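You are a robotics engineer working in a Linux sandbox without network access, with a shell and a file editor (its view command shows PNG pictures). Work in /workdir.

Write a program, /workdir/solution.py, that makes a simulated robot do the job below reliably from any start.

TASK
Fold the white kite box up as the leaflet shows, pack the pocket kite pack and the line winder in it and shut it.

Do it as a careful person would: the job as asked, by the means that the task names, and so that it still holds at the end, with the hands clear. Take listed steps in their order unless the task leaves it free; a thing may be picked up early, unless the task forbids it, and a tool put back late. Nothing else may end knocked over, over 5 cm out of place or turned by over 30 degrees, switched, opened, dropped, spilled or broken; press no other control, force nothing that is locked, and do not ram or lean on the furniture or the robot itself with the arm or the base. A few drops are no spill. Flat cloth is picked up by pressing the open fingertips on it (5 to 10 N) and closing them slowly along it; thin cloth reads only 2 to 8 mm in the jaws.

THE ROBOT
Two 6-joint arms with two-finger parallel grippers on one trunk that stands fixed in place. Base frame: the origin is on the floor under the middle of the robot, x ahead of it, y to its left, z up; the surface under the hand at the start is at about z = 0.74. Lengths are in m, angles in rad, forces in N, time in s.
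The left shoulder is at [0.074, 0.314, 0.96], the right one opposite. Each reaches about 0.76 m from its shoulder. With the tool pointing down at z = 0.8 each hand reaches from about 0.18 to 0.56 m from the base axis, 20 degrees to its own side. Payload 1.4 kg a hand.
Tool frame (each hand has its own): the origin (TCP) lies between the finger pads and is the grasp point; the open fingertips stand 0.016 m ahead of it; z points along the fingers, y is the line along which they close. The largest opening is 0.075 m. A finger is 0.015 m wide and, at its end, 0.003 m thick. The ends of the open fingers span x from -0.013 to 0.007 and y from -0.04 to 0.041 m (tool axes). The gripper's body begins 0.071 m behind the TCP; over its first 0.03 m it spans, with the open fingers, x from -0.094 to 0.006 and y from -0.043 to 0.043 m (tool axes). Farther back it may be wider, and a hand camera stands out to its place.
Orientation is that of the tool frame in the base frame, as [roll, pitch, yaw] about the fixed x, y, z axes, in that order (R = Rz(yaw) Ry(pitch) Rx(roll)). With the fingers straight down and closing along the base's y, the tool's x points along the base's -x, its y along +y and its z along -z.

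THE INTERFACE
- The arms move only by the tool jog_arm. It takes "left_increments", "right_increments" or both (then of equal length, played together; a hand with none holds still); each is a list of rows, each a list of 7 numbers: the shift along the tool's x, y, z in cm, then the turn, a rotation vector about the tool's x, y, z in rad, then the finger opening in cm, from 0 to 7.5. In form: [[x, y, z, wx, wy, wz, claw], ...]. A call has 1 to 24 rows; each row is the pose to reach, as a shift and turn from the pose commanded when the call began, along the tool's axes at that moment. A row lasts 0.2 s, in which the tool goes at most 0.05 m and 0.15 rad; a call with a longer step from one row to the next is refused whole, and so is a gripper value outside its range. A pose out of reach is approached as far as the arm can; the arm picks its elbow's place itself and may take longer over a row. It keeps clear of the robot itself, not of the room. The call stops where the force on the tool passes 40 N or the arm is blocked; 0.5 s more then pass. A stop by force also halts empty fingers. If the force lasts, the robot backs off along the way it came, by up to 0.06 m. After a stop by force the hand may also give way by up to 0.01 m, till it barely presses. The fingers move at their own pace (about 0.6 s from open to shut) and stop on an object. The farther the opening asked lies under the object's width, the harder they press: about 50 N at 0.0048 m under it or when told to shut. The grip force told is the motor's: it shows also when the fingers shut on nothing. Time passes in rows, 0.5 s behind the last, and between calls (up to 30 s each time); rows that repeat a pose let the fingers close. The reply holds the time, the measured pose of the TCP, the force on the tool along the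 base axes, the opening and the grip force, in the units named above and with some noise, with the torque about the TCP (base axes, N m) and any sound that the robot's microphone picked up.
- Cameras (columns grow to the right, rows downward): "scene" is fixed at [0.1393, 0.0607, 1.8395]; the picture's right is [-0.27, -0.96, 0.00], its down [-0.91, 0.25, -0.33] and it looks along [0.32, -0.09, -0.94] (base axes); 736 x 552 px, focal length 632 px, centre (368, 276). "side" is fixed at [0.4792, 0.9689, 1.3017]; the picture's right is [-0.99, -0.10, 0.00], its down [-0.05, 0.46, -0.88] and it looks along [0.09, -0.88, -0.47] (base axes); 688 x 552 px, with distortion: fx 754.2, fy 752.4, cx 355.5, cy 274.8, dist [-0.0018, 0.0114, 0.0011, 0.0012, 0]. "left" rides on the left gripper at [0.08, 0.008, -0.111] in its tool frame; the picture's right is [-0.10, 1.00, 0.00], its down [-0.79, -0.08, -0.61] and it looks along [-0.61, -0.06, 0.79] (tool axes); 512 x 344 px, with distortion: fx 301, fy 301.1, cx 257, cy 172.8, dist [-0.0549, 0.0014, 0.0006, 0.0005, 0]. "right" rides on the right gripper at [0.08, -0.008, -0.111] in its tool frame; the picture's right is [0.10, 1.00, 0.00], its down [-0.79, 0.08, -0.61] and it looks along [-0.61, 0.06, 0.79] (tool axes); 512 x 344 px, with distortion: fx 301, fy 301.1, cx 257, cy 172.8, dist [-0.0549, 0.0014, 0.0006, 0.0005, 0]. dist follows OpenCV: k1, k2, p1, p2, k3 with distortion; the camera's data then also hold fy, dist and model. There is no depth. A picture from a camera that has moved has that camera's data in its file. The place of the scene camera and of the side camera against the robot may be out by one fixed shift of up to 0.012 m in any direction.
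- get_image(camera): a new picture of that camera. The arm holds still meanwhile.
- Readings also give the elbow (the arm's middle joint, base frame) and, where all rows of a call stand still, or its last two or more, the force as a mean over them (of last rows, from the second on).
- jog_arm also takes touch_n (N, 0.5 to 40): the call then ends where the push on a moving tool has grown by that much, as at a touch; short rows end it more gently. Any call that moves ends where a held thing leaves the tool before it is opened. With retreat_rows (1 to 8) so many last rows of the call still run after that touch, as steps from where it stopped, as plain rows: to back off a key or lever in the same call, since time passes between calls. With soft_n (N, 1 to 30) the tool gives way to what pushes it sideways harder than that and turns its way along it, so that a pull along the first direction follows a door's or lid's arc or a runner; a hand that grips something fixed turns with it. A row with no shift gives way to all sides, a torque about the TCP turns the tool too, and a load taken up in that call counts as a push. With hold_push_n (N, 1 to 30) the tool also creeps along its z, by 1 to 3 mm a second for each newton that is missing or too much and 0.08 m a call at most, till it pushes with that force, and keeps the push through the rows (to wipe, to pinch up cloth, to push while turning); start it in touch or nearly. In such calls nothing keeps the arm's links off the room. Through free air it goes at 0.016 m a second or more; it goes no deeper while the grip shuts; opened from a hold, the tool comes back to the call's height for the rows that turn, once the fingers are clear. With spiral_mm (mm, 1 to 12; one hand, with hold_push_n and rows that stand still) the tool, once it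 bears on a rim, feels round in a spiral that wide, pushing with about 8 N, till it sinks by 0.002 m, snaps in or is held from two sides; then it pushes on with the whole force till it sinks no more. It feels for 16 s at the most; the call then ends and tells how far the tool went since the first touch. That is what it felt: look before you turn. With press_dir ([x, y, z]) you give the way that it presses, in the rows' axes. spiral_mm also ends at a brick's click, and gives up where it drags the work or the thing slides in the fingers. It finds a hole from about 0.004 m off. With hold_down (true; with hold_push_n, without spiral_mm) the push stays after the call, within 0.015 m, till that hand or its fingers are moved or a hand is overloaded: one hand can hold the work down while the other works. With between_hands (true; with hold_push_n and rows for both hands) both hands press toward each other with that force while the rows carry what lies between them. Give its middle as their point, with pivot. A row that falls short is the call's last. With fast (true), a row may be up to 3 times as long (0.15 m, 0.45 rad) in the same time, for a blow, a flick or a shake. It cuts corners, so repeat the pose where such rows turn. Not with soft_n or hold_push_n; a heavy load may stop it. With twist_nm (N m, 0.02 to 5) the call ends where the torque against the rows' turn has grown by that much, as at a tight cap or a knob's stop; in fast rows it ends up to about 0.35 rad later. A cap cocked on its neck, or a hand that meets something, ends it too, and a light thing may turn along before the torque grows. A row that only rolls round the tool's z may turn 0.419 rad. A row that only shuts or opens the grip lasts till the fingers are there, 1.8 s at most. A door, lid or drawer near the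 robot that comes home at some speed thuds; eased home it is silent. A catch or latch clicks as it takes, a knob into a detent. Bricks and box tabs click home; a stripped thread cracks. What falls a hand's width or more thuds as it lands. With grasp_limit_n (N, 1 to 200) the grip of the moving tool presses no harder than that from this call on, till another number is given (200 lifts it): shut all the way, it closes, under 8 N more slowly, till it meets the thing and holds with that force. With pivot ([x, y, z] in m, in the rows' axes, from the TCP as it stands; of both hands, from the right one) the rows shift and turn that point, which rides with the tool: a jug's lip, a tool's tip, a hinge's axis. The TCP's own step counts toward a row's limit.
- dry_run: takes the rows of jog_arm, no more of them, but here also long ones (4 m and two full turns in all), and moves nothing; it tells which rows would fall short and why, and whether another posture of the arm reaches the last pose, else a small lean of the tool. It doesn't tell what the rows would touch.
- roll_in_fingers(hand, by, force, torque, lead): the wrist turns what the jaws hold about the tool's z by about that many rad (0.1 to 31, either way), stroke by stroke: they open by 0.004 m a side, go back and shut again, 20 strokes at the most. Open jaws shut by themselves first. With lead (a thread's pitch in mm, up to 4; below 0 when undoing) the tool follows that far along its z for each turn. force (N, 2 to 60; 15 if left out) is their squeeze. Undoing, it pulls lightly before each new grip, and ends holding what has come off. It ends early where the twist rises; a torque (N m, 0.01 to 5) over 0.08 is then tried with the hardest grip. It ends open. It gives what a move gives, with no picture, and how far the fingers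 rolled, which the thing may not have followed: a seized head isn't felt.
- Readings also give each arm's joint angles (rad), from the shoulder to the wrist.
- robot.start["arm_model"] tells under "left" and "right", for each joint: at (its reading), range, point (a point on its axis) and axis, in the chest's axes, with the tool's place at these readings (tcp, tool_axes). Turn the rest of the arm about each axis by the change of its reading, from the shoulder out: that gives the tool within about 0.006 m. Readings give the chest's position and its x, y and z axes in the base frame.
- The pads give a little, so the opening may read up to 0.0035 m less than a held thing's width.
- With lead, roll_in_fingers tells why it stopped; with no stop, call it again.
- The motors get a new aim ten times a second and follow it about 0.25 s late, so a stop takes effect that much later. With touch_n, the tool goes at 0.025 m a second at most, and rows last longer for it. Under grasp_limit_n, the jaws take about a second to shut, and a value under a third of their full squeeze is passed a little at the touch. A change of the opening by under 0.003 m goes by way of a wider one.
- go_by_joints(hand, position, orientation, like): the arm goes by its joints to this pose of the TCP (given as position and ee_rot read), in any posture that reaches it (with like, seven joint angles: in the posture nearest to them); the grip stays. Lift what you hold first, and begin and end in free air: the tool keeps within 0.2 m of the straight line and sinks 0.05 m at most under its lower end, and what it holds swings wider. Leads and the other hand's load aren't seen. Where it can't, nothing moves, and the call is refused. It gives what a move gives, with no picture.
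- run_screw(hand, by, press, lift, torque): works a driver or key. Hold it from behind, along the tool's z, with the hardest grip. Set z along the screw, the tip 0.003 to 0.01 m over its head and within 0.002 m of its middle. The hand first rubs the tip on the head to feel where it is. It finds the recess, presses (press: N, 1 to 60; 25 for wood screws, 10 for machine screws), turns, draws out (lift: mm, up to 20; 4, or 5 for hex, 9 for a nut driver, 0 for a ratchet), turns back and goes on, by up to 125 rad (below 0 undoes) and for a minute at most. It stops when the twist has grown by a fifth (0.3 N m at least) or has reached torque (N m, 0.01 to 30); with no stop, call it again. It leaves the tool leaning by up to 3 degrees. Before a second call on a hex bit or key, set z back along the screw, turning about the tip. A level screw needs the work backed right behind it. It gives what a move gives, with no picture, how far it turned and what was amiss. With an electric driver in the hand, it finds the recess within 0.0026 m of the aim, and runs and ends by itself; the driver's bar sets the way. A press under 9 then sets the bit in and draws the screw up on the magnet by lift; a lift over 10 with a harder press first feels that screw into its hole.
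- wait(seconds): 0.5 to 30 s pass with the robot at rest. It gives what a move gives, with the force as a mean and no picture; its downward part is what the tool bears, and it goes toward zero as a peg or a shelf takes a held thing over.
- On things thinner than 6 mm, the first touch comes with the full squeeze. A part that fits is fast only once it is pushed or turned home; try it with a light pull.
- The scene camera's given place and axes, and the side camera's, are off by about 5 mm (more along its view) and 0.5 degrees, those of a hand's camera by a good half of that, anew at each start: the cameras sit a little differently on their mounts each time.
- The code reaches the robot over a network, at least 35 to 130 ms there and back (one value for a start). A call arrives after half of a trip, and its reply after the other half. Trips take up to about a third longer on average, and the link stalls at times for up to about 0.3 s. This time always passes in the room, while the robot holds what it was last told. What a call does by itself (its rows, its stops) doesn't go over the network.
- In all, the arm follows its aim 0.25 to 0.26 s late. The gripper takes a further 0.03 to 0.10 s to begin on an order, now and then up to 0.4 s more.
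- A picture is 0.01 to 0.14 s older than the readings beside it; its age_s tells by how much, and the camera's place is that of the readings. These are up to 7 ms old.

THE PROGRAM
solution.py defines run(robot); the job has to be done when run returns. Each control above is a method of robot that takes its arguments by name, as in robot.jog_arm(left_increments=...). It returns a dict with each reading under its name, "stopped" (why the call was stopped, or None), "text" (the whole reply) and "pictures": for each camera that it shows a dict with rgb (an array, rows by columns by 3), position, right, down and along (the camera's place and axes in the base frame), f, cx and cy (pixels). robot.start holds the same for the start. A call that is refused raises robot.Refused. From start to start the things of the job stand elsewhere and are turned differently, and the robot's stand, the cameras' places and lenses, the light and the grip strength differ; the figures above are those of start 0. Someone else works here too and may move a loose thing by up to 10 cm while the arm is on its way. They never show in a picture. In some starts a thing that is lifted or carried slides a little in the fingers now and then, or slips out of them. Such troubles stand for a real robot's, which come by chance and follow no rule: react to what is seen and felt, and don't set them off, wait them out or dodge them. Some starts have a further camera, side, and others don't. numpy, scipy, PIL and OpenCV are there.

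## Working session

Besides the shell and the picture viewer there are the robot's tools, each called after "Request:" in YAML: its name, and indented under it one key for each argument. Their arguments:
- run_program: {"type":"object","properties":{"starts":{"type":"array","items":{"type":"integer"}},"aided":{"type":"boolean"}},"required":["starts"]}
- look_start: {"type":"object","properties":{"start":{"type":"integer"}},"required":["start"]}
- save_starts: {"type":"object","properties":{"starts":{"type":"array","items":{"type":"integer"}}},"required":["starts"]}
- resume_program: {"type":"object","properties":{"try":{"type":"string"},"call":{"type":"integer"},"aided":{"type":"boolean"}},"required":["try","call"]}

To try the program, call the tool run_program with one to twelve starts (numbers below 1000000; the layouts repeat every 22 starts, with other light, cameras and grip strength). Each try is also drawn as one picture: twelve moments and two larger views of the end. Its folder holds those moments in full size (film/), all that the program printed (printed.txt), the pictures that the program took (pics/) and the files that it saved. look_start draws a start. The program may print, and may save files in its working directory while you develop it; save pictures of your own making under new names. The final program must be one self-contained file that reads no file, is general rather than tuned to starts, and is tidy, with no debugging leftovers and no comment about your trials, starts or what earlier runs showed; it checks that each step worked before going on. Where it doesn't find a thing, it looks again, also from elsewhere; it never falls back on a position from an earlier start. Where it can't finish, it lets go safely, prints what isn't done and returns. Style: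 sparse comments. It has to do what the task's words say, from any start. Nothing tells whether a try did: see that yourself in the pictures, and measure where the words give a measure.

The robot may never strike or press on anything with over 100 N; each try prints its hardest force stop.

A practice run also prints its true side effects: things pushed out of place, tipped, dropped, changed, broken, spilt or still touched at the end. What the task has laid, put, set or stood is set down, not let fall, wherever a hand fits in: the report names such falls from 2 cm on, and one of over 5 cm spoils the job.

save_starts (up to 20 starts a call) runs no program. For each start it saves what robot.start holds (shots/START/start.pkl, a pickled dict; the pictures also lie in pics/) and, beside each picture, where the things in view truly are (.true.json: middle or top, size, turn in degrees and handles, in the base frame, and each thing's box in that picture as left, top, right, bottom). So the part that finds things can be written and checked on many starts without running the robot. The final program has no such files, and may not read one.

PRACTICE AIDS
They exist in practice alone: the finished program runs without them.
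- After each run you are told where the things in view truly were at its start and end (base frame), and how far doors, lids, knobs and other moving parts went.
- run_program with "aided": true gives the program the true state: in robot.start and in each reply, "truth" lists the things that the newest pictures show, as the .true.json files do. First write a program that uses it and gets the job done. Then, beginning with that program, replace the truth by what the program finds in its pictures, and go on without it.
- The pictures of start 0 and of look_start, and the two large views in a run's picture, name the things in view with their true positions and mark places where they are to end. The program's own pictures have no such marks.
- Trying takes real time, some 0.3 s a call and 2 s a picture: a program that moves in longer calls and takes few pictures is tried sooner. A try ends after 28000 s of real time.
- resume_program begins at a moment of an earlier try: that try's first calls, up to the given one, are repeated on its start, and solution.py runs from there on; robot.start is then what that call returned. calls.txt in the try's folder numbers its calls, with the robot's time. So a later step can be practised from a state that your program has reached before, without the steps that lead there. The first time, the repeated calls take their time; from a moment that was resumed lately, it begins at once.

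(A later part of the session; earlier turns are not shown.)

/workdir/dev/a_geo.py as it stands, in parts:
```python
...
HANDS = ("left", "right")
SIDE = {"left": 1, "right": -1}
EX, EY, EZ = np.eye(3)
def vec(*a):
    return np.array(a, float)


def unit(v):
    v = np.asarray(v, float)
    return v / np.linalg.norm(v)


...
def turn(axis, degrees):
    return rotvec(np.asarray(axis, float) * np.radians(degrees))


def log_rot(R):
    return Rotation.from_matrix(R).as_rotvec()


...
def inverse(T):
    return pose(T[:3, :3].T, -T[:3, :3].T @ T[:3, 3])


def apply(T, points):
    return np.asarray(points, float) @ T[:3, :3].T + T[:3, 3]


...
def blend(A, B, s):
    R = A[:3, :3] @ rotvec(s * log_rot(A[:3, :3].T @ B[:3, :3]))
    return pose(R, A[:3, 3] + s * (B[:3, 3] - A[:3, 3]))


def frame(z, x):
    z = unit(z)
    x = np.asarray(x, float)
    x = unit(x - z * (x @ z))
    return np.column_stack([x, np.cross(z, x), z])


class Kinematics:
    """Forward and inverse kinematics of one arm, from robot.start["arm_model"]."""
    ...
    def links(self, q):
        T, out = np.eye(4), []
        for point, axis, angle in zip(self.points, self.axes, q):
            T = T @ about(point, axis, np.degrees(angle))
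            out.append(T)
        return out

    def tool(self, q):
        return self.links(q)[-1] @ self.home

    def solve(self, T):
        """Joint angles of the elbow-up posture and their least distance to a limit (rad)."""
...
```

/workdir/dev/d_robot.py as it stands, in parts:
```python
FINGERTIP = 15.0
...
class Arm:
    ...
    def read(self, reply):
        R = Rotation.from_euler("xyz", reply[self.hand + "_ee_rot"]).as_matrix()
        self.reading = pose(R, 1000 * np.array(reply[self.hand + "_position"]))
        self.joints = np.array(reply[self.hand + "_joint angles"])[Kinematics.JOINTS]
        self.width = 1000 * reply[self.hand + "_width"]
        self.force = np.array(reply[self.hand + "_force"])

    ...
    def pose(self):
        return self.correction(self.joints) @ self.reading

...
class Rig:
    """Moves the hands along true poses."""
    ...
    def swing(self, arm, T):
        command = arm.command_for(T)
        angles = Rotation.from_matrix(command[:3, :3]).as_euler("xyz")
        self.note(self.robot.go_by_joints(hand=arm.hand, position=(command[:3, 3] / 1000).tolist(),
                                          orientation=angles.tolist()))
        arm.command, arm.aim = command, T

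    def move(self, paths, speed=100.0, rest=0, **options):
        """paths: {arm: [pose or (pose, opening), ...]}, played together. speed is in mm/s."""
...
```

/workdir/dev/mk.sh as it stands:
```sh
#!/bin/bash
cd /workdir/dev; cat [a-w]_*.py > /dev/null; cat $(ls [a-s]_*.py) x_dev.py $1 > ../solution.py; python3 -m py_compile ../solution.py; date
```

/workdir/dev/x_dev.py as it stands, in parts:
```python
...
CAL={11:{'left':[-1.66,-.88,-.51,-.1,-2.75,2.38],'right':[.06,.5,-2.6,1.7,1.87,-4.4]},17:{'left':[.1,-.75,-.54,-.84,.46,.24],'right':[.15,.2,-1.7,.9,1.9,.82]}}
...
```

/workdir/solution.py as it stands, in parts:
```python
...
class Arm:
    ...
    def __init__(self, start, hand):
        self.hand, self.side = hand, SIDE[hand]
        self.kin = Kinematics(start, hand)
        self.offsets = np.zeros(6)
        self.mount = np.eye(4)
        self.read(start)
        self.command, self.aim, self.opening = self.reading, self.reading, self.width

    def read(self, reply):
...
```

```bash
cd /workdir && python3 - <<'E'
import json,glob,pickle
for s in range(22):
    t=json.load(open(glob.glob(f'shots/{s}/**/*scene*.true.json',recursive=True)[0]))
    t=t if isinstance(t,list) else t.get('things',t)
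    d={x['name']:x for x in t}
    f=lambda n:(round(d[n]['centre'][0]*1000),round(d[n]['centre'][1]*1000),round(d[n]['yaw'])) if n in d else None
    st=pickle.load(open(f'shots/{s}/start.pkl','rb'))
    print(s,f('white kite box'),f('pocket kite pack'),f('line winder'),[ (n,f(n)) for n in d if 'leaf' in n or 'sheet' in n],'side' in st['pictures'],[round(x,2) for x in st['pictures']['scene']['position']])
E
cat dev/t_cal.py
```

```text
0 (506, 100, 160) (525, 366, 16) (544, -248, 11) [] True [np.float64(0.14), np.float64(0.06), np.float64(1.84)]
1 (491, 3, 115) (455, 335, 33) (341, -370, -158) [] True [np.float64(0.56), np.float64(0.05), np.float64(1.85)]
2 (501, 173, -176) (381, 382, -129) (360, -264, -124) [] True [np.float64(0.22), np.float64(0.05), np.float64(1.79)]
3 (471, -64, -148) (539, 297, -88) (600, -403, -120) [] True [np.float64(0.19), np.float64(-0.29), np.float64(2.17)]
4 (513, 78, 20) (412, 502, 44) (557, -159, 125) [] True [np.float64(0.14), np.float64(-0.14), np.float64(1.81)]
5 (469, -62, 14) (368, 363, -12) (439, -333, -47) [] True [np.float64(0.1), np.float64(0.06), np.float64(1.77)]
6 (448, -10, -98) (464, 352, 8) (512, -401, -127) [] True [np.float64(-0.01), np.float64(0.07), np.float64(2.11)]
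7 (418, 80, -43) (583, 446, 68) (431, -178, -129) [] True [np.float64(0.27), np.float64(0.23), np.float64(1.81)]
8 (460, -92, -180) (373, 300, 114) (396, -495, -19) [] True [np.float64(0.24), np.float64(-0.28), np.float64(1.83)]
9 (503, 64, 177) (536, 404, -58) (378, -269, -20) [] True [np.float64(0.28), np.float64(0.03), np.float64(1.82)]
10 (371, 7, -63) (413, 308, 164) (348, -284, 105) [] True [np.float64(0.17), np.float64(-0.1), np.float64(1.79)]
11 (427, 127, -88) (482, 465, -140) (510, -203, 90) [] True [np.float64(0.1), np.float64(0.04), np.float64(1.81)]
12 (419, 295, -152) (415, 524, 44) (345, -173, 155) [] True [np.float64(0.24), np.float64(0.15), np.float64(1.83)]
13 (485, 25, 130) (427, 367, -148) (558, -254, 64) [] True [np.float64(0.34), np.float64(-0.2), np.float64(1.81)]
14 (373, -82, -105) (343, 305, -106) (399, -467, 33) [] True [np.float64(0.71), np.float64(-0.06), np.float64(1.8)]
15 (482, 181, 140) (366, 438, 138) (357, -232, 23) [] True [np.float64(0.1), np.float64(0.32), np.float64(2.11)]
16 (547, 225, 39) (468, 566, -91) (476, -37, 26) [] True [np.float64(0.28), np.float64(0.02), np.float64(1.85)]
17 (438, 38, -101) (354, 299, -7) (361, -249, 6) [] True [np.float64(0.76), np.float64(0.04), np.float64(1.72)]
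18 (372, 39, -79) (340, 377, -138) (373, -349, 50) [] True [np.float64(0.22), np.float64(0.0), np.float64(1.84)]
19 (400, 71, -100) (545, 327, -54) (465, -258, -38) [] True [np.float64(0.24), np.float64(0.08), np.float64(1.84)]
20 (532, 29, 152) (459, 449, -67) (393, -350, -110) [] True [np.float64(0.29), np.float64(-0.09), np.float64(1.84)]
21 (518, 19, 36) (522, 489, 27) (644, -304, 152) [] True [np.float64(0.24), np.float64(0.04), np.float64(1.87)]
import pickle,sys,time
for f in ('a_geo','b_model','c_fit'): exec(open(f'/workdir/dev/{f}.py').read())
from scipy.optimize import least_squares
np.set_printoptions(precision=1,suppress=True,linewidth=170)
def reading(r,h): return pose(Rotation.from_euler('xyz',r[h+'_ee_rot']).as_matrix(),1000*np.array(r[h+'_position']))
def fit(P,Tb,Tt):
    sel=RIM_ACROSS<0
    X=apply(Tb,RIM_POINT[sel]+vec(0,0,3)); N=RIM_NORMAL[sel]@Tb[:3,:3].T; slot=RIM_SLOT[sel]
    for hl in gripper_hulls(0): paint_hull(P.hidden,P,apply(inverse(P.T)@Tt,hl))
    P.hidden=cv2.dilate(P.hidden,np.ones((9,9),'u1'))
    M=(P.card.astype('f4')-P.wood)*(1-P.hidden); M=cv2.GaussianBlur(M,(0,0),2); M[[0,-1]]=0; M[:,[0,-1]]=0
    a=apply(inverse(P.T),np.vstack([(X-4*N)[~slot][::2],(X+4*N)[~slot][::2]])); n=len(a)//2
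    G=np.radians([(i,j,k) for i in np.arange(-9,9.1,1) for j in np.arange(-9,9.1,1) for k in (-6,-3,0,3,6)])
    Rs=Rotation.from_rotvec(G).as_matrix()
    v=sample(M,P.pixels(a@Rs)); sc=v[:,:n].sum(1)-v[:,n:].sum(1)
    T=P.T@pose(Rs[sc.argmax()])
    for rng in (14,10,6,4,3,3):
        px=P.project(X,T); nn=P.project(X+N,T)-px; tt=P.project(X+np.cross(N,EZ),T)-px
        m=np.column_stack([tt[:,1],-tt[:,0]]); m/=np.linalg.norm(m,axis=1)[:,None]; m*=np.sign((m*nn).sum(1))[:,None]
        s=np.arange(-rng-1,rng+1.01,.5); line=px[:,None]+s[None,:,None]*m[:,None]
        ok=(sample(P.hidden.astype('f4'),line).max(1)==0)&(line.min((1,2))>2)&(line[...,0].max(1)<P.size[0]-3)&(line[...,1].max(1)<P.size[1]-3)
        B=np.exp(sample(P.blue,line)); g=(B[:,:-4]-B[:,4:])/B.max(1)[:,None]; s2=s[2:-2]
        k=(g*(1-.3*(s2/rng)**2)).argmax(1); k=np.clip(k,1,len(s2)-2); I=np.arange(len(k))
        d=s2[k]+.25*(g[I,k+1]-g[I,k-1])/np.maximum(2*g[I,k]-g[I,k+1]-g[I,k-1],1e-3).clip(1e-3); ok&=g[I,k]>.15
        d=np.clip(d,s2[k]-.5,s2[k]+.5)
        tgt=px+d[:,None]*m
        mk=lambda x: P.T@pose(rotvec(x[:3]/100),x[3:])
        D=inverse(P.T)@T; x0=np.r_[log_rot(D[:3,:3])*100,D[:3,3]]
        r=least_squares(lambda x:np.r_[((P.project(X[ok],mk(x))-tgt[ok])*m[ok]).sum(1),x/50],x0,loss='cauchy',f_scale=rng/5)
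        T=mk(r.x)
    cov=np.linalg.inv(r.jac.T@r.jac)
    return T,int((np.abs(r.fun[:-6])<1).sum()),int(ok.sum()),np.median(np.abs(r.fun[:-6])) if ok.sum() else 9,cov,X
if __name__=='__main__':
  for run in sys.argv[1:]:
    st,data=pickle.load(open(f'/workdir/runs/{run}/data.pkl','rb'))
    t=[x for x in st['truth'] if x['name']=='white kite box'][0]
    Tb=pose(turn(EZ,t['yaw']),(t['centre'][0]*1000,t['centre'][1]*1000,740)); out=[];ims=[]
    for h,r,p in data:
        P=Picture(p); colour_maps(P); Tt=reading(r,h)
        T,n,m,med,cov,X=fit(P,Tb,Tt)
        Ttrue=T@inverse(P.T)@Tt
        out.append((h,r,P.T,T,n,m,med,cov))
        if len(out)%4==0: print(h,n,m,round(med,2),'dp',Ttrue[:3,3]-Tt[:3,3],'dr',np.degrees(log_rot(Tt[:3,:3].T@Ttrue[:3,:3])),np.sqrt(np.diag(cov))[3:])
        im=P.rgb[...,::-1].copy(); im[P.hidden>0]//=2
        for x in P.project(X,T): cv2.circle(im,tuple(np.round(x*8).astype(int).tolist()),8,(0,0,255),-1,cv2.LINE_AA,3)
        ims.append(im)
    pickle.dump((st,out),open(f'/workdir/runs/{run}/fit.pkl','wb'))
  ims=ims[::7]; cv2.imwrite('/workdir/v/a.png',np.vstack([np.hstack(ims[:3]),np.hstack(ims[3:6])]))
```

```bash
cd /workdir && cat > dev/e1.py <<'E'
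def run(robot):
    rig=Rig(robot); L,R=rig.arms['left'],rig.arms['right']
    for a in (L,R): a.offsets=np.radians(CAL[11][a.hand])
    B=pose(turn(EZ,-87.7),(427,127,740))
    def at(p,Rm,y=0): return B@pose(Rm,vec(*p)-Rm@vec(0,y,FINGERTIP))
    rng=np.random.default_rng(0); data=[]
    RL=frame([0,0,-1],[-1,0,0]); RR=frame([0,0,-1],[1,0,0])
    rig.swing(L,at((-150,0,120),RL)); rig.swing(R,at((350,0,120),RR))
    def rec(tag,pic=None):
        for a in (L,R): data.append((tag,a.hand,a.command,a.reading,a.joints,a.force,np.array(rig.reply[a.hand+'_ft_torque']),
             robot.get_image(camera=a.hand)['pictures'][a.hand] if pic==a.hand else None))
    q0={a:a.kin.solve(a.aim)[0] for a in (L,R)}
    for i in range(30):
        rig.move({a:[(a.kin.tool(q0[a]+np.radians(rng.uniform(-1,1,6)*(4 if i<20 else 1))),0)] for a in (L,R)},speed=60 if i%2 else 25,rest=3); rec('free')
    P=(-170,-85)
    rig.move({L:[at((*P,10),RL)],R:[at((350,0,10),RR)]}); rec('air','left')
    for z in (-10,-25,-45):
        rig.move({L:[at((*P,z),RL)],R:[at((350,0,z),RR)]},speed=25,rest=3); rec('press','left')
    for d in ((20,0),(-20,0),(0,0),(0,20),(0,-20),(0,0)):
        rig.move({L:[at((P[0]+d[0],P[1]+d[1],-45),RL)],R:[at((350+d[0],d[1],-45),RR)]},speed=25,rest=3); rec('side','left')
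    rig.move({L:[at((*P,20),RL)],R:[at((350,0,20),RR)]}); rec('air','left')
    pickle.dump(data,open('data.pkl','wb'))
E
dev/mk.sh e1.py
```

```text
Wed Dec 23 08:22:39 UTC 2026
```

Request:
run_program:
  starts: [11]

```text
start 11: the program ran to its end; ended at 98 s after 54 calls; force stops 7, the hardest at 46 N; side effects: none; picture: runs/015_start11/film.png
truly, at the start (base frame, m): white kite box middle [0.427, 0.127, 0.741], turned -88.0 degrees; pocket kite pack middle [0.482, 0.465, 0.749], turned -140.0 degrees; white kite box inside top [0.431, 0.127, 0.743], turned -88.0 degrees; line winder middle [0.51, -0.203, 0.748], turned 90.0 degrees; white kite box left inner wall middle [0.419, 0.315, 0.741], turned to 0.0 degrees (shut 90.0, open 0.0); white kite box left wall top middle [0.421, 0.282, 0.741], turned to 0.0 degrees (shut 90.0, open 0.0); white kite box left front ear middle [0.338, 0.238, 0.741], turned to -0.0 degrees (shut 90.0, open 0.0); white kite box left outer wall middle [0.422, 0.25, 0.741], turned to -0.0 degrees (shut 90.0, open 0.0); white kite box right inner wall middle [0.435, -0.061, 0.741], turned to 0.0 degrees (shut 90.0, open 0.0)
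truly, at the end (base frame, m): white kite box middle [0.427, 0.127, 0.741], turned -88.0 degrees; pocket kite pack middle [0.482, 0.465, 0.749], turned -140.0 degrees; white kite box inside top [0.431, 0.127, 0.743], turned -88.0 degrees; line winder middle [0.51, -0.203, 0.748], turned 90.0 degrees; white kite box left front ear middle [0.338, 0.238, 0.741], turned to -0.0 degrees (shut 90.0, open 0.0); white kite box left wall top middle [0.421, 0.282, 0.741], turned to 0.0 degrees (shut 90.0, open 0.0); white kite box left inner wall middle [0.419, 0.315, 0.741], turned to 0.0 degrees (shut 90.0, open 0.0); white kite box left outer wall middle [0.422, 0.25, 0.741], turned to -0.0 degrees (shut 90.0, open 0.0); white kite box right inner wall middle [0.435, -0.061, 0.741], turned to 0.0 degrees (shut 90.0, open 0.0); white kite box front wall middle [0.342, 0.123, 0.741], turned to 0.0 degrees (shut 90.0, open 0.0); white kite box left back ear middle [0.507, 0.245, 0.741], turned to 0.0 degrees (shut 90.0, open 0.0); white kite box right wall top middle [0.434, -0.029, 0.741], turned to 0.0 degrees (shut 90.0, open 0.0); white kite box right outer wall middle [0.433, 0.004, 0.741], turned to -0.0 degrees (shut 90.0, open 0.0); white kite box right front ear middle [0.348, 0.008, 0.741], turned to -0.0 degrees (shut 90.0, open 0.0); white kite box back wall middle [0.513, 0.13, 0.741], turned to -0.0 degrees (shut 90.0, open 0.0); white kite box right back ear middle [0.517, 0.016, 0.741], turned to 0.0 degrees (shut 90.0, open 0.0)
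truly, parts that move: white kite box left inner wall turns from 90 (shut) to 0 (open) degrees: 0 at the start, 0 to 0 on the way, 0 at the end; white kite box left wall top turns from 90 (shut) to 0 (open) degrees: 0 at the start, 0 to 0 on the way, 0 at the end; white kite box left front ear turns from 90 (shut) to 0 (open) degrees: -0 at the start, -0 to -0 on the way, -0 at the end; white kite box left outer wall turns from 90 (shut) to 0 (open) degrees: -0 at the start, -0 to -0 on the way, -0 at the end; white kite box right inner wall turns from 90 (shut) to 0 (open) degrees: 0 at the start, 0 to 0 on the way, 0 at the end; white kite box left back ear turns from 90 (shut) to 0 (open) degrees: 0 at the start, 0 to 0 on the way, 0 at the end; white kite box back wall turns from 90 (shut) to 0 (open) degrees: -0 at the start, -0 to -0 on the way, -0 at the end; white kite box left lid wing turns from 90 (shut) to 0 (open) degrees: 0 at the start, 0 to 0 on the way, 0 at the end
  NOTE ['stopped in row 4 (left hand): the force on the tool passed its limit at 43 N (the readings are from after the stop); the commanded pose is now the measured one']
  NOTE ['stopped in row 11 (left hand): the force on the tool passed its limit at 44 N (the readings are from after the stop); the commanded pose is now the measured one']
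  NOTE ['stopped in row 10 (left hand): the force on the tool passed its limit at 46 N (the readings are from after the stop); the commanded pose is now the measured one']
  NOTE ['stopped in row 9 (left hand): the force on the tool passed its limit at 43 N (the readings are from after the stop); the commanded pose is now the measured one']
  NOTE ['stopped in row 11 (left hand): the force on the tool passed its limit at 42 N (the readings are from after the stop); the commanded pose is now the measured one']
  NOTE ['stopped in row 10 (left hand): the force on the tool passed its limit at 46 N (the readings are from after the stop); the commanded pose is now the measured one']
  NOTE ['stopped in row 10 (left hand): the force on the tool passed its limit at 42 N (the readings are from after the stop); the commanded pose is now the measured one']
```

```bash
cd /workdir && cat > dev/t_stiff.py <<'E'
import sys,pickle,glob
exec(open('dev/a_geo.py').read())
np.set_printoptions(precision=2,suppress=True,linewidth=190)
st=pickle.load(open('shots/11/start.pkl','rb'))
K={h:Kinematics(st,h) for h in HANDS}
def jac(k,q):
    L=k.links(q); p=(L[-1]@k.home)[:3,3]; J=np.zeros((6,6))
    for j in range(6):
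        a=L[j][:3,:3]@k.axes[j]; o=apply(L[j],k.points[j])
        J[:3,j]=np.cross(a,(p-o)/1000); J[3:,j]=a
    return J
D=pickle.load(open(sys.argv[1],'rb'))
for hand in HANDS:
  E=[];Tq=[];DQ=[];last=None
  for tag,h,c,r,q,F,M,pic in D:
    if h!=hand: continue
    qc=K[h].solve(c)[0]; qr=K[h].solve(r)[0]
    tau=jac(K[h],q).T@np.r_[F,M]
    if tag=='free':
        if last is not None: E.append(np.degrees(qr-qc)); Tq.append(tau); DQ.append(np.degrees(qc-last))
    else: print(h[0],tag,'err',np.degrees(qr-qc),'tau',tau,'F',F,'p',r[:3,3].round(1),'dp',(r[:3,3]-c[:3,3]).round(1))
    last=qr
  E=np.array(E);Tq=np.array(Tq);DQ=np.array(DQ)
  for j in range(6):
    o=np.argsort(DQ[:,j]); p=np.polyfit(np.radians(E[:,j]),Tq[:,j],1)
    print(j,p,'res',np.std(np.polyval(p,np.radians(E[:,j]))-Tq[:,j]).round(2))
    if hand=='left': print('   dq',DQ[o,j][::2].round(1)); print('   e ',E[o,j][::2])
    else: print('   e',E[DQ[:,j]<-1,j].mean().round(2),E[DQ[:,j]<-1,j].std().round(2),E[DQ[:,j]>1,j].mean().round(2),E[DQ[:,j]>1,j].std().round(2))
E
python3 dev/t_stiff.py runs/015_start11/data.pkl
```

```text
l air err [ 0.26  0.01 -0.82  0.83 -0.35  0.42] tau [ 0.32 -0.28 -0.51 -0.2  -0.18 -0.03] F [ 0.9 -1.2  0.5] p [339.9 290.6 767. ] dp [ 2.1 -2.8  1.9]
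l press err [ 0.19 -2.13 -1.02  2.88 -0.31  0.39] tau [ 0.34 -2.82 -0.84  0.67  0.25  0.12] F [-2.4 -1.2 12.9] p [340.2 291.  757. ] dp [ 3.1 -2.6 12.1]
l press err [ 0.67 -4.93 -1.35  5.99  0.33  0.93] tau [ 0.57 -6.19 -1.81  1.35  0.47  0.22] F [-5.4 -1.8 27.8] p [340.2 290.4 756. ] dp [ 3.6 -3.3 26.2]
l press err [0. 0. 0. 0. 0. 0.] tau [ 0.3  -0.98 -0.1   0.45 -0.    0.02] F [-1.4 -0.9  5.2] p [334.2 290.7 757.7] dp [0. 0. 0.]
l side err [0. 0. 0. 0. 0. 0.] tau [ 0.43 -0.6  -0.34  0.1  -0.01  0.01] F [-0.2 -1.6  2.6] p [331.3 289.7 759.1] dp [0. 0. 0.]
l side err [0. 0. 0. 0. 0. 0.] tau [ 0.22 -0.93 -0.18  0.37  0.02  0.03] F [-1.  -0.7  4.7] p [328.3 292.6 757.7] dp [0. 0. 0.]
l side err [0. 0. 0. 0. 0. 0.] tau [ 0.29 -0.95 -0.37  0.25  0.    0.03] F [-0.5 -1.1  4.4] p [324.1 293.1 757.7] dp [0. 0. 0.]
l side err [0. 0. 0. 0. 0. 0.] tau [-0.01 -0.99 -0.48  0.25  0.22 -0.04] F [0.3 0.2 4.4] p [321.2 293.8 758.1] dp [0. 0. 0.]
l side err [0. 0. 0. 0. 0. 0.] tau [ 0.18 -1.12 -0.12  0.54  0.11  0.08] F [-1.4 -0.7  6.2] p [315.  294.5 758.2] dp [0. 0. 0.]
l side err [0. 0. 0. 0. 0. 0.] tau [ 0.18 -0.98 -0.47  0.19  0.11  0.02] F [-0.1 -0.7  4.4] p [312.7 295.3 758.3] dp [0. 0. 0.]
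l air err [ 0.02  1.32  0.73 -1.34  0.05  0.09] tau [ 0.29  0.24 -0.93 -0.78 -0.21 -0.13] F [ 3.2 -1.2 -3.3] p [333.9 294.3 767.3] dp [-4.2  1.  -7.9]
0 [40.69 -0.03] res 0.25
   dq [-3.5 -2.8 -2.2 -1.3 -1.1 -0.7 -0.2 -0.  -0.   0.2  0.6  1.3  2.2  2.4  4.1]
   e  [ 0.21  0.33  0.21  0.21  0.27  0.27  0.01  0.04 -0.08 -0.11 -0.27 -0.3  -0.19 -0.28 -0.22]
1 [8.61 0.11] res 0.43
   dq [-6.  -3.2 -2.1 -1.5 -1.2 -0.8 -0.5 -0.2  0.1  0.2  0.9  1.4  2.2  3.2  5.2]
   e  [ 0.97  0.79  0.89  0.86  0.85  0.75  0.52  0.24  0.   -0.21 -0.57 -0.22 -0.49 -0.49 -0.68]
2 [102.76  -0.03] res 0.67
   dq [-6.  -3.6 -2.3 -1.9 -1.3 -0.9 -0.5 -0.4 -0.   0.5  1.1  2.   2.5  5.2  6.6]
   e  [ 0.48  0.64  0.16  0.27  0.03  0.65  0.38  0.32  0.16 -0.39 -0.58 -0.17 -0.55 -0.23 -0.57]
3 [11.37 -0.03] res 0.69
   dq [-6.6 -4.6 -2.2 -1.5 -1.2 -0.9 -0.7 -0.3 -0.   0.8  1.   2.3  3.8  4.8  7.2]
   e  [ 0.46  0.21  0.77  0.46  0.28  0.3   0.26  0.22  0.12 -0.42 -0.43 -0.21 -0.81 -0.44 -0.46]
4 [ 4.17 -0.01] res 0.12
   dq [-5.2 -3.7 -2.8 -1.2 -0.9 -0.6 -0.3 -0.1  0.3  0.5  0.9  2.1  2.5  3.5  4. ]
   e  [ 0.48  0.48  0.23  0.38  0.27  0.29  0.1   0.06 -0.32 -0.38 -0.51 -0.34 -0.28 -0.61 -0.52]
5 [ 2.68 -0.  ] res 0.13
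   dq [-4.8 -2.9 -2.6 -2.4 -1.8 -1.6 -0.6 -0.2  0.1  0.4  0.7  1.4  3.1  4.5  4.9]
   e  [ 0.37  0.63  0.4   0.44  0.59  0.4   0.29  0.11 -0.09 -0.18 -0.52 -0.32 -0.31 -0.33 -0.32]
r air err [ 0.04 -0.71 -0.42  0.31 -0.13 -0.17] tau [-0.45 -0.82 -0.24  0.22  0.23 -0.02] F [-0.2 -1.3  2.7] p [ 438.8 -216.5  769.4] dp [3.7 1.8 5.9]
r press err [-0.   -1.44 -0.47  1.06 -0.13 -0.21] tau [ 0.38 -1.89 -1.1  -0.01 -0.03 -0.04] F [0.3 1.  5.1] p [ 438.8 -216.8  754.4] dp [ 4.   1.6 10.7]
r press err [ 0.13 -3.36 -0.73  3.24  0.47  0.02] tau [ 0.37 -3.72 -0.83  1.04  0.25  0.12] F [-3.7  0.1 12.4] p [ 439.  -217.6  753.3] dp [ 4.4  0.9 24.5]
r press err [0. 0. 0. 0. 0. 0.] tau [ 0.18 -0.39 -0.14  0.07 -0.05  0.01] F [-0.3  0.4  1.2] p [ 438.  -218.1  755.1] dp [0. 0. 0.]
r side err [0. 0. 0. 0. 0. 0.] tau [ 0.38 -0.53 -0.4  -0.06 -0.13 -0.03] F [0.2 1.  1.3] p [ 437.6 -219.3  755.1] dp [0. 0. 0.]
r side err [0. 0. 0. 0. 0. 0.] tau [-0.16 -0.21 -0.2  -0.04  0.14  0.02] F [ 0.5 -0.2  0.5] p [ 438.1 -216.1  755.2] dp [0. 0. 0.]
r side err [0. 0. 0. 0. 0. 0.] tau [ 0.16 -0.38 -0.1   0.12 -0.01  0.04] F [-0.4  0.4  1.3] p [ 438.  -217.8  755.2] dp [0. 0. 0.]
r side err [0. 0. 0. 0. 0. 0.] tau [ 0.45 -0.77 -0.99 -0.45 -0.08 -0.06] F [1.8 1.6 1. ] p [ 440.5 -217.7  755.2] dp [0. 0. 0.]
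r side err [0. 0. 0. 0. 0. 0.] tau [-0.13 -0.32 -0.09  0.09  0.11  0.02] F [-0.1 -0.3  1.1] p [ 437.2 -217.8  755. ] dp [0. 0. 0.]
r side err [0. 0. 0. 0. 0. 0.] tau [ 0.26 -0.26 -0.41 -0.19 -0.12 -0.01] F [0.8 0.9 0.3] p [ 438.6 -218.1  755.1] dp [0. 0. 0.]
r air err [ 0.11  0.85  0.74 -1.14 -0.21  0.03] tau [ 0.46  0.38 -0.08 -0.26 -0.24  0.04] F [ 0.5  1.5 -1.6] p [ 431.9 -217.9  765.2] dp [-3.3  0.4 -8.2]
0 [52.31 -0.01] res 0.19
   e 0.26 0.06 -0.23 0.06
1 [1.82 0.16] res 0.55
   e 0.82 0.14 -0.62 0.07
2 [123.22  -0.03] res 0.76
   e 0.51 0.27 -0.33 0.16
3 [ 6.01 -0.07] res 0.82
   e 0.3 0.15 -0.28 0.17
4 [ 3.01 -0.03] res 0.12
   e 0.34 0.13 -0.5 0.05
5 [-5.66 -0.  ] res 0.12
   e 0.43 0.05 -0.39 0.12
```

```bash
cd /workdir
cat > dev/d_robot.py <<'E'


STIFFNESS = vec(78, 78, 78, 12, 11, 11)
DEADBAND = np.radians([0.24, 0.7, 0.42, 0.4, 0.42, 0.41])
FLEX = np.radians([0.1, 0.04, 0.22, 0.6, 0.7, 0.7])
TIP = pose(None, (0, 0, 15))


class Trouble(Exception):
    pass


class Step:
    """Pose of the point between the fingertips, opening, and the force that the hand is to exert there."""

    def __init__(self, T, opening=None, force=(0, 0, 0), torque=(0, 0, 0)):
        self.T, self.opening, self.wrench = T, opening, np.r_[force, torque].astype(float)

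    def toward(self, other, s):
        wrench = self.wrench + s * (other.wrench - self.wrench)
        return Step(blend(self.T, other.T, s), self.opening + s * (other.opening - self.opening), wrench[:3], wrench[3:])


class Arm:
    """One soft arm: turns wanted poses and forces into commands, and readings into true poses."""

    def __init__(self, start, hand):
        self.hand, self.side = hand, SIDE[hand]
        self.kin = Kinematics(start, hand)
        self.offsets, self.lead = np.zeros(6), np.zeros(6)
        self.mount = np.eye(4)
        self.read(start)
        self.adopt()

    def read(self, reply):
        R = Rotation.from_euler("xyz", reply[self.hand + "_ee_rot"]).as_matrix()
        self.reading = pose(R, 1000 * np.array(reply[self.hand + "_position"]))
        self.joints = self.kin.solve(self.reading)[0]
        self.width = 1000 * reply[self.hand + "_width"]

    def adopt(self):
        self.command, self.wanted = self.reading, self.joints
        self.aim = Step(self.pose, self.width)

    def jacobian(self, q):
        links = self.kin.links(q)
        tip = (links[-1] @ self.kin.home @ TIP)[:3, 3]
        axes = np.array([T[:3, :3] @ a for T, a in zip(links, self.kin.axes)])
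        points = np.array([apply(T, p) for T, p in zip(links, self.kin.points)])
        return np.hstack([np.cross(axes, tip - points) / 1000, axes]).T

    def sag(self, q):
        kin, links = self.kin, self.kin.links(q)
        masses = ((1, 1.47, (kin.points[1] + kin.points[2]) / 2), (2, 0.98, (kin.points[2] + kin.points[3]) / 2),
                  (3, 0.47, kin.wrist - vec(20, 0, 20)), (4, 0.4, kin.wrist), (5, 0.7, apply(kin.home, (-40, 0, -90))))
        torque = np.zeros(6)
        for j in range(1, 5):
            moment = sum(m * (apply(links[i], c) - apply(links[j], kin.points[j])) for i, m, c in masses if i >= j)
            axis = links[j][:3, :3] @ kin.axes[j]
            torque[j] = 0.00981 * (axis[1] * moment[0] - axis[0] * moment[1])
        return FLEX * torque

    @property
    def load(self):
        """Joint torques beyond friction."""
        lag = self.kin.solve(self.command)[0] - self.joints
        return STIFFNESS * (lag - np.clip(lag, -DEADBAND, DEADBAND))

    @property
    def force(self):
        return np.linalg.lstsq(self.jacobian(self.joints)[:3].T, self.load, rcond=None)[0]

    @property
    def pose(self):
        return self.kin.tool(self.joints + self.offsets + self.sag(self.joints) - FLEX * self.load) @ TIP

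    def joints_for(self, T):
        q = self.kin.solve(T @ inverse(TIP))[0]
        return q - self.offsets - self.sag(q)

    def margin(self, T):
        true = self.kin.solve(T @ inverse(TIP))[1]
        return true if true < -0.05 else self.kin.solve(self.kin.tool(self.joints_for(T)))[1]

    def command_for(self, step):
        """Call in the order of the path: the command leads each joint by its friction."""
        q = self.joints_for(step.T)
        self.lead = np.clip(self.lead + 3 * (q - self.wanted), -DEADBAND, DEADBAND)
        self.wanted = q
        return self.kin.tool(q + self.lead + (self.jacobian(q).T @ step.wrench) * (1 / STIFFNESS + FLEX))


class Rig:
    """Moves the hands along true poses."""

    def __init__(self, robot):
        self.robot = robot
        self.arms = {hand: Arm(robot.start, hand) for hand in HANDS}
        self.clicks = 0

    def note(self, reply):
        for arm in self.arms.values():
            arm.read(reply)
        self.reply = reply
        self.clicks += reply["text"].count("click")
        return reply

    def swing(self, arm, T):
        step = Step(T, arm.aim.opening)
        command = arm.command_for(step)
        angles = Rotation.from_matrix(command[:3, :3]).as_euler("xyz")
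        self.note(self.robot.go_by_joints(hand=arm.hand, position=(command[:3, 3] / 1000).tolist(),
                                          orientation=angles.tolist()))
        arm.command, arm.aim = command, step

    def move(self, paths, speed=100.0, rest=0, **options):
        """paths: {arm: [Step, ...]}, played together. speed is in mm/s."""
        rows = {arm: [] for arm in paths}
        now = {arm: arm.aim for arm in paths}
        for i in range(max(len(path) for path in paths.values())):
            goal, count = {}, 1
            for arm, path in paths.items():
                a, b = now[arm], path[min(i, len(path) - 1)]
                goal[arm] = b = Step(b.T, a.opening if b.opening is None else b.opening, b.wrench[:3], b.wrench[3:])
                D = inverse(a.T) @ b.T
                travel = np.linalg.norm(D[:3, 3]) + 2 * np.linalg.norm((b.wrench - a.wrench)[:3])
                count = max(count, travel / (0.2 * speed),
                            np.linalg.norm(log_rot(D[:3, :3])) / min(0.12, 0.04 + speed / 1000))
            count = int(np.ceil(count - 1e-3))
            for arm in paths:
                rows[arm] += [now[arm].toward(goal[arm], k / count) for k in range(1, count + 1)]
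            now = goal
        for arm in paths:
            rows[arm] += rows[arm][-1:] * rest
            worst = min(arm.margin(step.T) for step in rows[arm])
            if worst < 0:
                print("out of reach", arm.hand, round(worst, 2))
        return self.play(rows, **options)

    def play(self, rows, **options):
        for first in range(0, len(next(iter(rows.values()))), 24):
            call, ends = dict(options), {}
            for arm, path in rows.items():
                back, call[arm.hand + "_increments"] = inverse(arm.command), []
                for step in path[first:first + 24]:
                    ends[arm] = (arm.command_for(step), step)
                    D = back @ ends[arm][0]
                    row = [*(D[:3, 3] / 10), *log_rot(D[:3, :3]), np.clip(step.opening, 0, 75) / 10]
                    call[arm.hand + "_increments"].append([float(x) for x in row])
            reply = self.note(self.robot.jog_arm(**call))
            for arm in rows:
                arm.command, arm.aim = ends[arm]
            if reply["stopped"] or "out of reach" in reply["text"]:
                for arm in rows:
                    arm.command = arm.reading
                    arm.adopt()
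                return False
        return True
E
python3 - <<'E'
import re
p='/workdir/dev/d_robot.py'; s=open(p).read()
s=s.replace("""        self.read(start)
        self.adopt()
""","""        self.read(start)
        self.adopt()
""").replace("""                    arm.command = arm.reading
                    arm.adopt()""","""                    arm.adopt()""")
open(p,'w').write(s)
E
cat > dev/x_dev.py <<'E'

import pickle, os
np.set_printoptions(precision=1,suppress=True,linewidth=160)
_note=Rig.note
def note(self,reply):
    ex=[l[:200] for l in reply['text'].split('\n') if l and not l.startswith(('left_','right_','time','chest','stops so','left joints','right joints'))]
    if ex: print('  NOTE',ex)
    return _note(self,reply)
Rig.note=note
def short(n):
    return ''.join(w[0] for w in n.split()[3:]).replace('llw','lwg').replace('rlw','rwg')
def snap(rig,*cams,tag=''):
    ang={}
    for c in cams:
        r=rig.robot.get_image(camera=c)
        t=r.get('truth') or []
        ang.update({short(x['name']):round(x['now']) for x in t if 'now' in x and abs(x['now'])>1.5})
    b=[x for x in t if x['name']=='white kite box']
    print('  ',tag,' '.join(f'{k}={v}' for k,v in sorted(ang.items())),*[(round(x['centre'][0]*1000),round(x['centre'][1]*1000),round(x['centre'][2]*1000-741.5),x['yaw'],x['tilt']) for x in b])
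    if b: return pose(turn(EZ,b[0]['yaw']),(b[0]['centre'][0]*1000,b[0]['centre'][1]*1000,740))
def show(arm,B,tag=''):
    t=lambda T: (inverse(B)@T)[:3,3]
    print(tag,arm.hand[0],'tip',t(arm.pose),'aim',t(arm.aim.T),'F',B[:3,:3].T@arm.force,'rot',np.degrees(log_rot(B[:3,:3].T@arm.pose[:3,:3]@arm.aim.T[:3,:3].T@B[:3,:3])).round(),'w',round(arm.width,1))
CAL={11:{'left':[-1.66,-.88,-.51,-.1,-2.75,2.38],'right':[.06,.5,-2.6,1.7,1.87,-4.4]},17:{'left':[.1,-.75,-.54,-.84,.46,.24],'right':[.15,.2,-1.7,.9,1.9,.82]}}
def setup(robot,n=11):
    rig=Rig(robot); L,R=rig.arms['left'],rig.arms['right']
    for a in (L,R):
        a.offsets=np.radians(CAL[n][a.hand]); a.adopt()
        T=a.pose.copy(); T[2,3]+=10; rig.swing(a,T)
    return rig,L,R
def S(B,p,Rm,w=None,F=(0,0,0),y=0):
    F=B[:3,:3]@vec(*F); r=B[:3,:3]@Rm@vec(0,y,0)/1000
    return Step(B@pose(Rm,vec(*p)-Rm@vec(0,y,0)),w,F,np.cross(r,F))
E
cat > dev/e1.py <<'E'
def drag(rig,B0,B1,pts,N=5):
    W=np.eye(4); paths={}; Rm={a:frame([0,0,-1],[0,-a.side,0]) for a in pts}
    P={a:[apply(blend(B0,B1,s),(*p,3)) for s in np.linspace(0,1,6)] for a,p in pts.items()}
    rig.move({a:[S(W,P[a][0]+vec(0,0,60),Rm[a],0),S(W,P[a][0]+vec(0,0,8),Rm[a])] for a in pts},speed=200)
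    for a in pts: show(a,W)
    rig.move({a:[S(W,P[a][0],Rm[a],0,(0,0,-N))] for a in pts},speed=25)
    for a in pts: show(a,W)
    rig.move({a:[S(W,q,Rm[a],0,unit(q-p)*N*.6+vec(0,0,-N)) for p,q in zip(P[a],P[a][1:])] for a in pts},speed=50)
    for a in pts: show(a,W)
    rig.move({a:[S(W,P[a][-1],Rm[a],0,(0,0,-N/2)),S(W,P[a][-1]+vec(0,0,70),Rm[a])] for a in pts})
    return snap(rig,'scene',tag='dragged')
def run(robot):
    rig,L,R=setup(robot)
    B=pose(turn(EZ,-87.7),(427,127,740))
    B=drag(rig,B,pose(turn(EZ,-135),(415,70,740)),{L:(-125,0),R:(125,0)})
    B=drag(rig,B,pose(turn(EZ,-180),(410,30,740)),{L:(0,-85),R:(40,170)})
E
dev/mk.sh e1.py
```

```text
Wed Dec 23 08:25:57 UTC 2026
```

Request:
run_program:
  starts: [11]
  aided: true

```text
start 11: the program ran to its end; ended at 16 s after 12 calls; force stops 0; side effects: none; picture: runs/016_start11/film.png
truly, at the start (base frame, m): white kite box middle [0.427, 0.127, 0.741], turned -88.0 degrees; pocket kite pack middle [0.482, 0.465, 0.749], turned -140.0 degrees; white kite box inside top [0.431, 0.127, 0.743], turned -88.0 degrees; line winder middle [0.51, -0.203, 0.748], turned 90.0 degrees; white kite box left inner wall middle [0.419, 0.315, 0.741], turned to 0.0 degrees (shut 90.0, open 0.0); white kite box left wall top middle [0.421, 0.282, 0.741], turned to 0.0 degrees (shut 90.0, open 0.0); white kite box left front ear middle [0.338, 0.238, 0.741], turned to -0.0 degrees (shut 90.0, open 0.0); white kite box left outer wall middle [0.422, 0.25, 0.741], turned to -0.0 degrees (shut 90.0, open 0.0); white kite box right inner wall middle [0.435, -0.061, 0.741], turned to 0.0 degrees (shut 90.0, open 0.0)
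truly, at the end (base frame, m): white kite box middle [0.428, 0.12, 0.742], turned -87.0 degrees; pocket kite pack middle [0.482, 0.465, 0.749], turned -140.0 degrees; white kite box inside top [0.432, 0.12, 0.743], turned -87.0 degrees; line winder middle [0.51, -0.203, 0.748], turned 90.0 degrees; white kite box front wall middle [0.342, 0.116, 0.742], turned to 0.1 degrees (shut 90.0, open 0.0); white kite box right inner wall middle [0.437, -0.068, 0.742], turned to -0.0 degrees (shut 90.0, open 0.0); white kite box back wall middle [0.514, 0.124, 0.741], turned to -0.0 degrees (shut 90.0, open 0.0); white kite box right wall top middle [0.436, -0.035, 0.742], turned to -0.0 degrees (shut 90.0, open 0.0); white kite box right outer wall middle [0.434, -0.003, 0.742], turned to 0.0 degrees (shut 90.0, open 0.0); white kite box left outer wall middle [0.422, 0.243, 0.741], turned to -0.0 degrees (shut 90.0, open 0.0); white kite box right front ear middle [0.349, 0.001, 0.742], turned to 0.0 degrees (shut 90.0, open 0.0); white kite box left front ear middle [0.338, 0.231, 0.742], turned to 0.0 degrees (shut 90.0, open 0.0); white kite box right back ear middle [0.518, 0.01, 0.742], turned to 0.0 degrees (shut 90.0, open 0.0); white kite box left back ear middle [0.507, 0.239, 0.742], turned to 0.0 degrees (shut 90.0, open 0.0); white kite box left wall top middle [0.42, 0.276, 0.741], turned to 0.0 degrees (shut 90.0, open 0.0); white kite box lid middle [0.598, 0.129, 0.741], turned to 0.0 degrees (shut 90.0, open 0.0)
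truly, parts that move: white kite box left inner wall turns from 90 (shut) to 0 (open) degrees: 0 at the start, 0 to 0 on the way, 0 at the end; white kite box left wall top turns from 90 (shut) to 0 (open) degrees: 0 at the start, 0 to 0 on the way, 0 at the end; white kite box left front ear turns from 90 (shut) to 0 (open) degrees: -0 at the start, -0 to -0 on the way, 0 at the end; white kite box left outer wall turns from 90 (shut) to 0 (open) degrees: -0 at the start, -0 to -0 on the way, -0 at the end; white kite box right inner wall turns from 90 (shut) to 0 (open) degrees: 0 at the start, 0 to 0 on the way, -0 at the end; white kite box right wall top turns from 90 (shut) to 0 (open) degrees: 0 at the start, 0 to 0 on the way, -0 at the end; white kite box right outer wall turns from 90 (shut) to 0 (open) degrees: -0 at the start, -0 to -0 on the way, 0 at the end; white kite box right front ear turns from 90 (shut) to 0 (open) degrees: -0 at the start, -0 to -0 on the way, 0 at the end
out of reach right -0.12
  NOTE ['right hand out of reach, approached as far as the arm can: row 13 (row 13: joint 6 at its end (1 is at the shoulder); short by 0.006 m and 0.035 rad)']
 l tip [407.9 275.9 812.4] aim [407.9 275.9 812.4] F [0. 0. 0.] rot [0. 0. 0.] w 6.0
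 r tip [419.9 -32.9 818.3] aim [419.9 -32.9 818.3] F [0. 0. 0.] rot [0. 0. 0.] w 4.6
out of reach right -0.12
  NOTE ['right hand out of reach, approached as far as the arm can: row 2 (row 2: joint 6 at its end (1 is at the shoulder); short by 0.006 m and 0.017 rad)']
 l tip [411.7 273.2 800.7] aim [411.7 273.2 800.7] F [0. 0. 0.] rot [0. 0. 0.] w 6.0
 r tip [418.  -34.  806.9] aim [418.  -34.  806.9] F [0. 0. 0.] rot [0. 0. 0.] w 4.6
out of reach right -0.24
  NOTE ['right hand out of reach, approached as far as the arm can: row 1 (row 1: joint 6 at its end (1 is at the shoulder); short by 0.01 m and 0.017 rad)']
 l tip [415.9 267.6 789.7] aim [415.9 267.6 789.7] F [0. 0. 0.] rot [0. 0. 0.] w 6.0
 r tip [418.7 -34.2 800.5] aim [418.7 -34.2 800.5] F [0. 0. 0.] rot [0. 0. 0.] w 4.6
out of reach right -0.24
  NOTE ['right hand out of reach, approached as far as the arm can: row 1 (row 1: joint 6 at its end (1 is at the shoulder); short by 0.011 m and 0.017 rad)']
   dragged  (427, 127, 0, -88.0, 0)
out of reach right -1.22
  NOTE ['right hand out of reach, approached as far as the arm can: row 1 (row 1: joint 6 at its end (1 is at the shoulder); short by 0.025 m and 0.035 rad)']
 l tip [412.8 227.6 780.5] aim [412.8 227.6 780.5] F [0. 0. 0.] rot [0. 0. 0.] w 6.0
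 r tip [424.  -30.5 794.5] aim [424.  -30.5 794.5] F [0. 0. 0.] rot [0. 0. 0.] w 4.6
out of reach right -1.16
  NOTE ['right hand out of reach, approached as far as the arm can: row 4 (row 4: joint 6 at its end (1 is at the shoulder); short by 0.005 m and 0.017 rad)']
 l tip [406.6 217.4 779.5] aim [406.6 217.4 779.5] F [0. 0. 0.] rot [0. 0. 0.] w 6.0
 r tip [434.2 -24.9 786.5] aim [434.2 -24.9 786.5] F [0. 0. 0.] rot [0. 0. 0.] w 4.6
out of reach right -0.66
  NOTE ['right hand out of reach, approached as far as the arm can: row 4 (row 4: joint 6 at its end (1 is at the shoulder); short by 0.008 m and 0.017 rad)']
 l tip [389.9 200.  770.5] aim [389.9 200.  770.5] F [0. 0. 0.] rot [0. 0. 0.] w 6.0
 r tip [455.7 -24.9 770.1] aim [455.7 -24.9 770.1] F [0. 0. 0.] rot [0. 0. 0.] w 4.6
   dragged  (428, 120, 0, -87.0, 0)
```

```bash
cd /workdir && sed -i 's/frame(\[0,0,-1\],\[0,-a.side,0\])/frame([0,0,-1],[-1,0,0])/' dev/e1.py && dev/mk.sh e1.py
```

```text
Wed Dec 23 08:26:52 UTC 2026
```

Request:
run_program:
  starts: [11]
  aided: true

```text
start 11: the program ran to its end; ended at 24 s after 12 calls; force stops 0; side effects: none; picture: runs/017_start11/film.png
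truly, at the start (base frame, m): white kite box middle [0.427, 0.127, 0.741], turned -88.0 degrees; pocket kite pack middle [0.482, 0.465, 0.749], turned -140.0 degrees; white kite box inside top [0.431, 0.127, 0.743], turned -88.0 degrees; line winder middle [0.51, -0.203, 0.748], turned 90.0 degrees; white kite box left inner wall middle [0.419, 0.315, 0.741], turned to 0.0 degrees (shut 90.0, open 0.0); white kite box left wall top middle [0.421, 0.282, 0.741], turned to 0.0 degrees (shut 90.0, open 0.0); white kite box left front ear middle [0.338, 0.238, 0.741], turned to -0.0 degrees (shut 90.0, open 0.0); white kite box left outer wall middle [0.422, 0.25, 0.741], turned to -0.0 degrees (shut 90.0, open 0.0); white kite box right inner wall middle [0.435, -0.061, 0.741], turned to 0.0 degrees (shut 90.0, open 0.0)
truly, at the end (base frame, m): white kite box middle [0.465, 0.056, 0.742], turned -134.0 degrees; pocket kite pack middle [0.482, 0.465, 0.749], turned -140.0 degrees; white kite box inside top [0.468, 0.053, 0.743], turned -134.0 degrees; line winder middle [0.51, -0.237, 0.748], turned 92.0 degrees; white kite box front wall middle [0.403, 0.116, 0.742], turned to 0.0 degrees (shut 90.0, open 0.0); white kite box right inner wall middle [0.334, -0.079, 0.742], turned to -0.0 degrees (shut 90.0, open 0.0); white kite box right wall top middle [0.357, -0.056, 0.742], turned to 0.6 degrees (shut 90.0, open 0.0); white kite box right back ear middle [0.446, -0.085, 0.742], turned to 0.2 degrees (shut 90.0, open 0.0); white kite box right outer wall middle [0.379, -0.032, 0.742], turned to 0.0 degrees (shut 90.0, open 0.0); white kite box left front ear middle [0.484, 0.198, 0.742], turned to 0.1 degrees (shut 90.0, open 0.0); white kite box right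 front ear middle [0.324, 0.032, 0.742], turned to 0.1 degrees (shut 90.0, open 0.0); white kite box left outer wall middle [0.551, 0.144, 0.742], turned to 0.0 degrees (shut 90.0, open 0.0); white kite box right lid wing middle [0.516, -0.138, 0.742], turned to 0.0 degrees (shut 90.0, open 0.0); white kite box back wall middle [0.527, -0.004, 0.742], turned to -0.0 degrees (shut 90.0, open 0.0); white kite box left wall top middle [0.573, 0.168, 0.742], turned to 0.3 degrees (shut 90.0, open 0.0); white kite box left back ear middle [0.606, 0.08, 0.742], turned to 0.1 degrees (shut 90.0, open 0.0)
truly, parts that move: white kite box left inner wall turns from 90 (shut) to 0 (open) degrees: 0 at the start, 0 to 0 on the way, -0 at the end; white kite box left wall top turns from 90 (shut) to 0 (open) degrees: 0 at the start, 0 to 0.3 on the way, 0.3 at the end; white kite box left front ear turns from 90 (shut) to 0 (open) degrees: -0 at the start, -0 to 0.1 on the way, 0.1 at the end; white kite box left outer wall turns from 90 (shut) to 0 (open) degrees: -0 at the start, -0 to -0 on the way, 0 at the end; white kite box right inner wall turns from 90 (shut) to 0 (open) degrees: 0 at the start, 0 to 0 on the way, -0 at the end; white kite box right outer wall turns from 90 (shut) to 0 (open) degrees: -0 at the start, -0 to 0.2 on the way, 0 at the end; white kite box right wall top turns from 90 (shut) to 0 (open) degrees: 0 at the start, 0 to 0.6 on the way, 0.6 at the end; white kite box right back ear turns from 90 (shut) to 0 (open) degrees: 0 at the start, 0 to 0.2 on the way, 0.2 at the end
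 l tip [421.8 251.2 751.9] aim [422.  251.9 751. ] F [ 0.2 -0.  -0.9] rot [ 0. -0.  0.] w 0.0
 r tip [432.3   3.5 753.7] aim [432.    2.1 751. ] F [ 0.3  0.3 -1.3] rot [ 0. -0.  0.] w 0.0
 l tip [419.7 251.2 744.7] aim [422.  251.9 743. ] F [ 0.8 -0.1 -6.5] rot [0. 0. 0.] w 0.0
 r tip [429.6   1.6 743.5] aim [432.    2.1 743. ] F [ 0.7  0.7 -5.8] rot [-0.  0.  0.] w 0.0
 l tip [498.9 160.4 744.5] aim [503.4 158.4 743. ] F [ 3.8 -3.4 -7.3] rot [0. 1. 0.] w 0.0
 r tip [328.  -16.5 746.3] aim [326.6 -18.4 743. ] F [-3.6 -0.4 -1.7] rot [ 1. -0. -0.] w 0.0
   dragged  (419, 78, 0, -122.0, 0)
out of reach right -0.71
 l tip [346.2 122.8 751.8] aim [346.9 123.  751. ] F [ 0.1 -0.1 -0.6] rot [0. 0. 0.] w 0.0
 r tip [496.6 -68.9 746.6] aim [542. -46. 751.] F [ 3.1  1.7 -2.2] rot [ 0.  0. -0.] w 0.0
out of reach right -0.65
 l tip [345.5 123.2 746. ] aim [346.9 123.  743. ] F [ 0.5 -0.3 -7.2] rot [0. 0. 0.] w 0.0
 r tip [498.4 -68.2 743.6] aim [542. -46. 743.] F [  8.8   5.  -12.8] rot [ 0. -0. -0.] w 0.0
out of reach right -0.58
 l tip [408.3 116.3 745.7] aim [410. 115. 743.] F [ 2.8 -1.5 -6.1] rot [ 0.  0. -0.] w 0.0
 r tip [ 393.  -134.3  743.4] aim [ 370. -140.  743.] F [-6.3 -1.6  1.7] rot [ 1. -5. -0.] w 0.0
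   dragged  (465, 56, 0, -134.0, 0)
```

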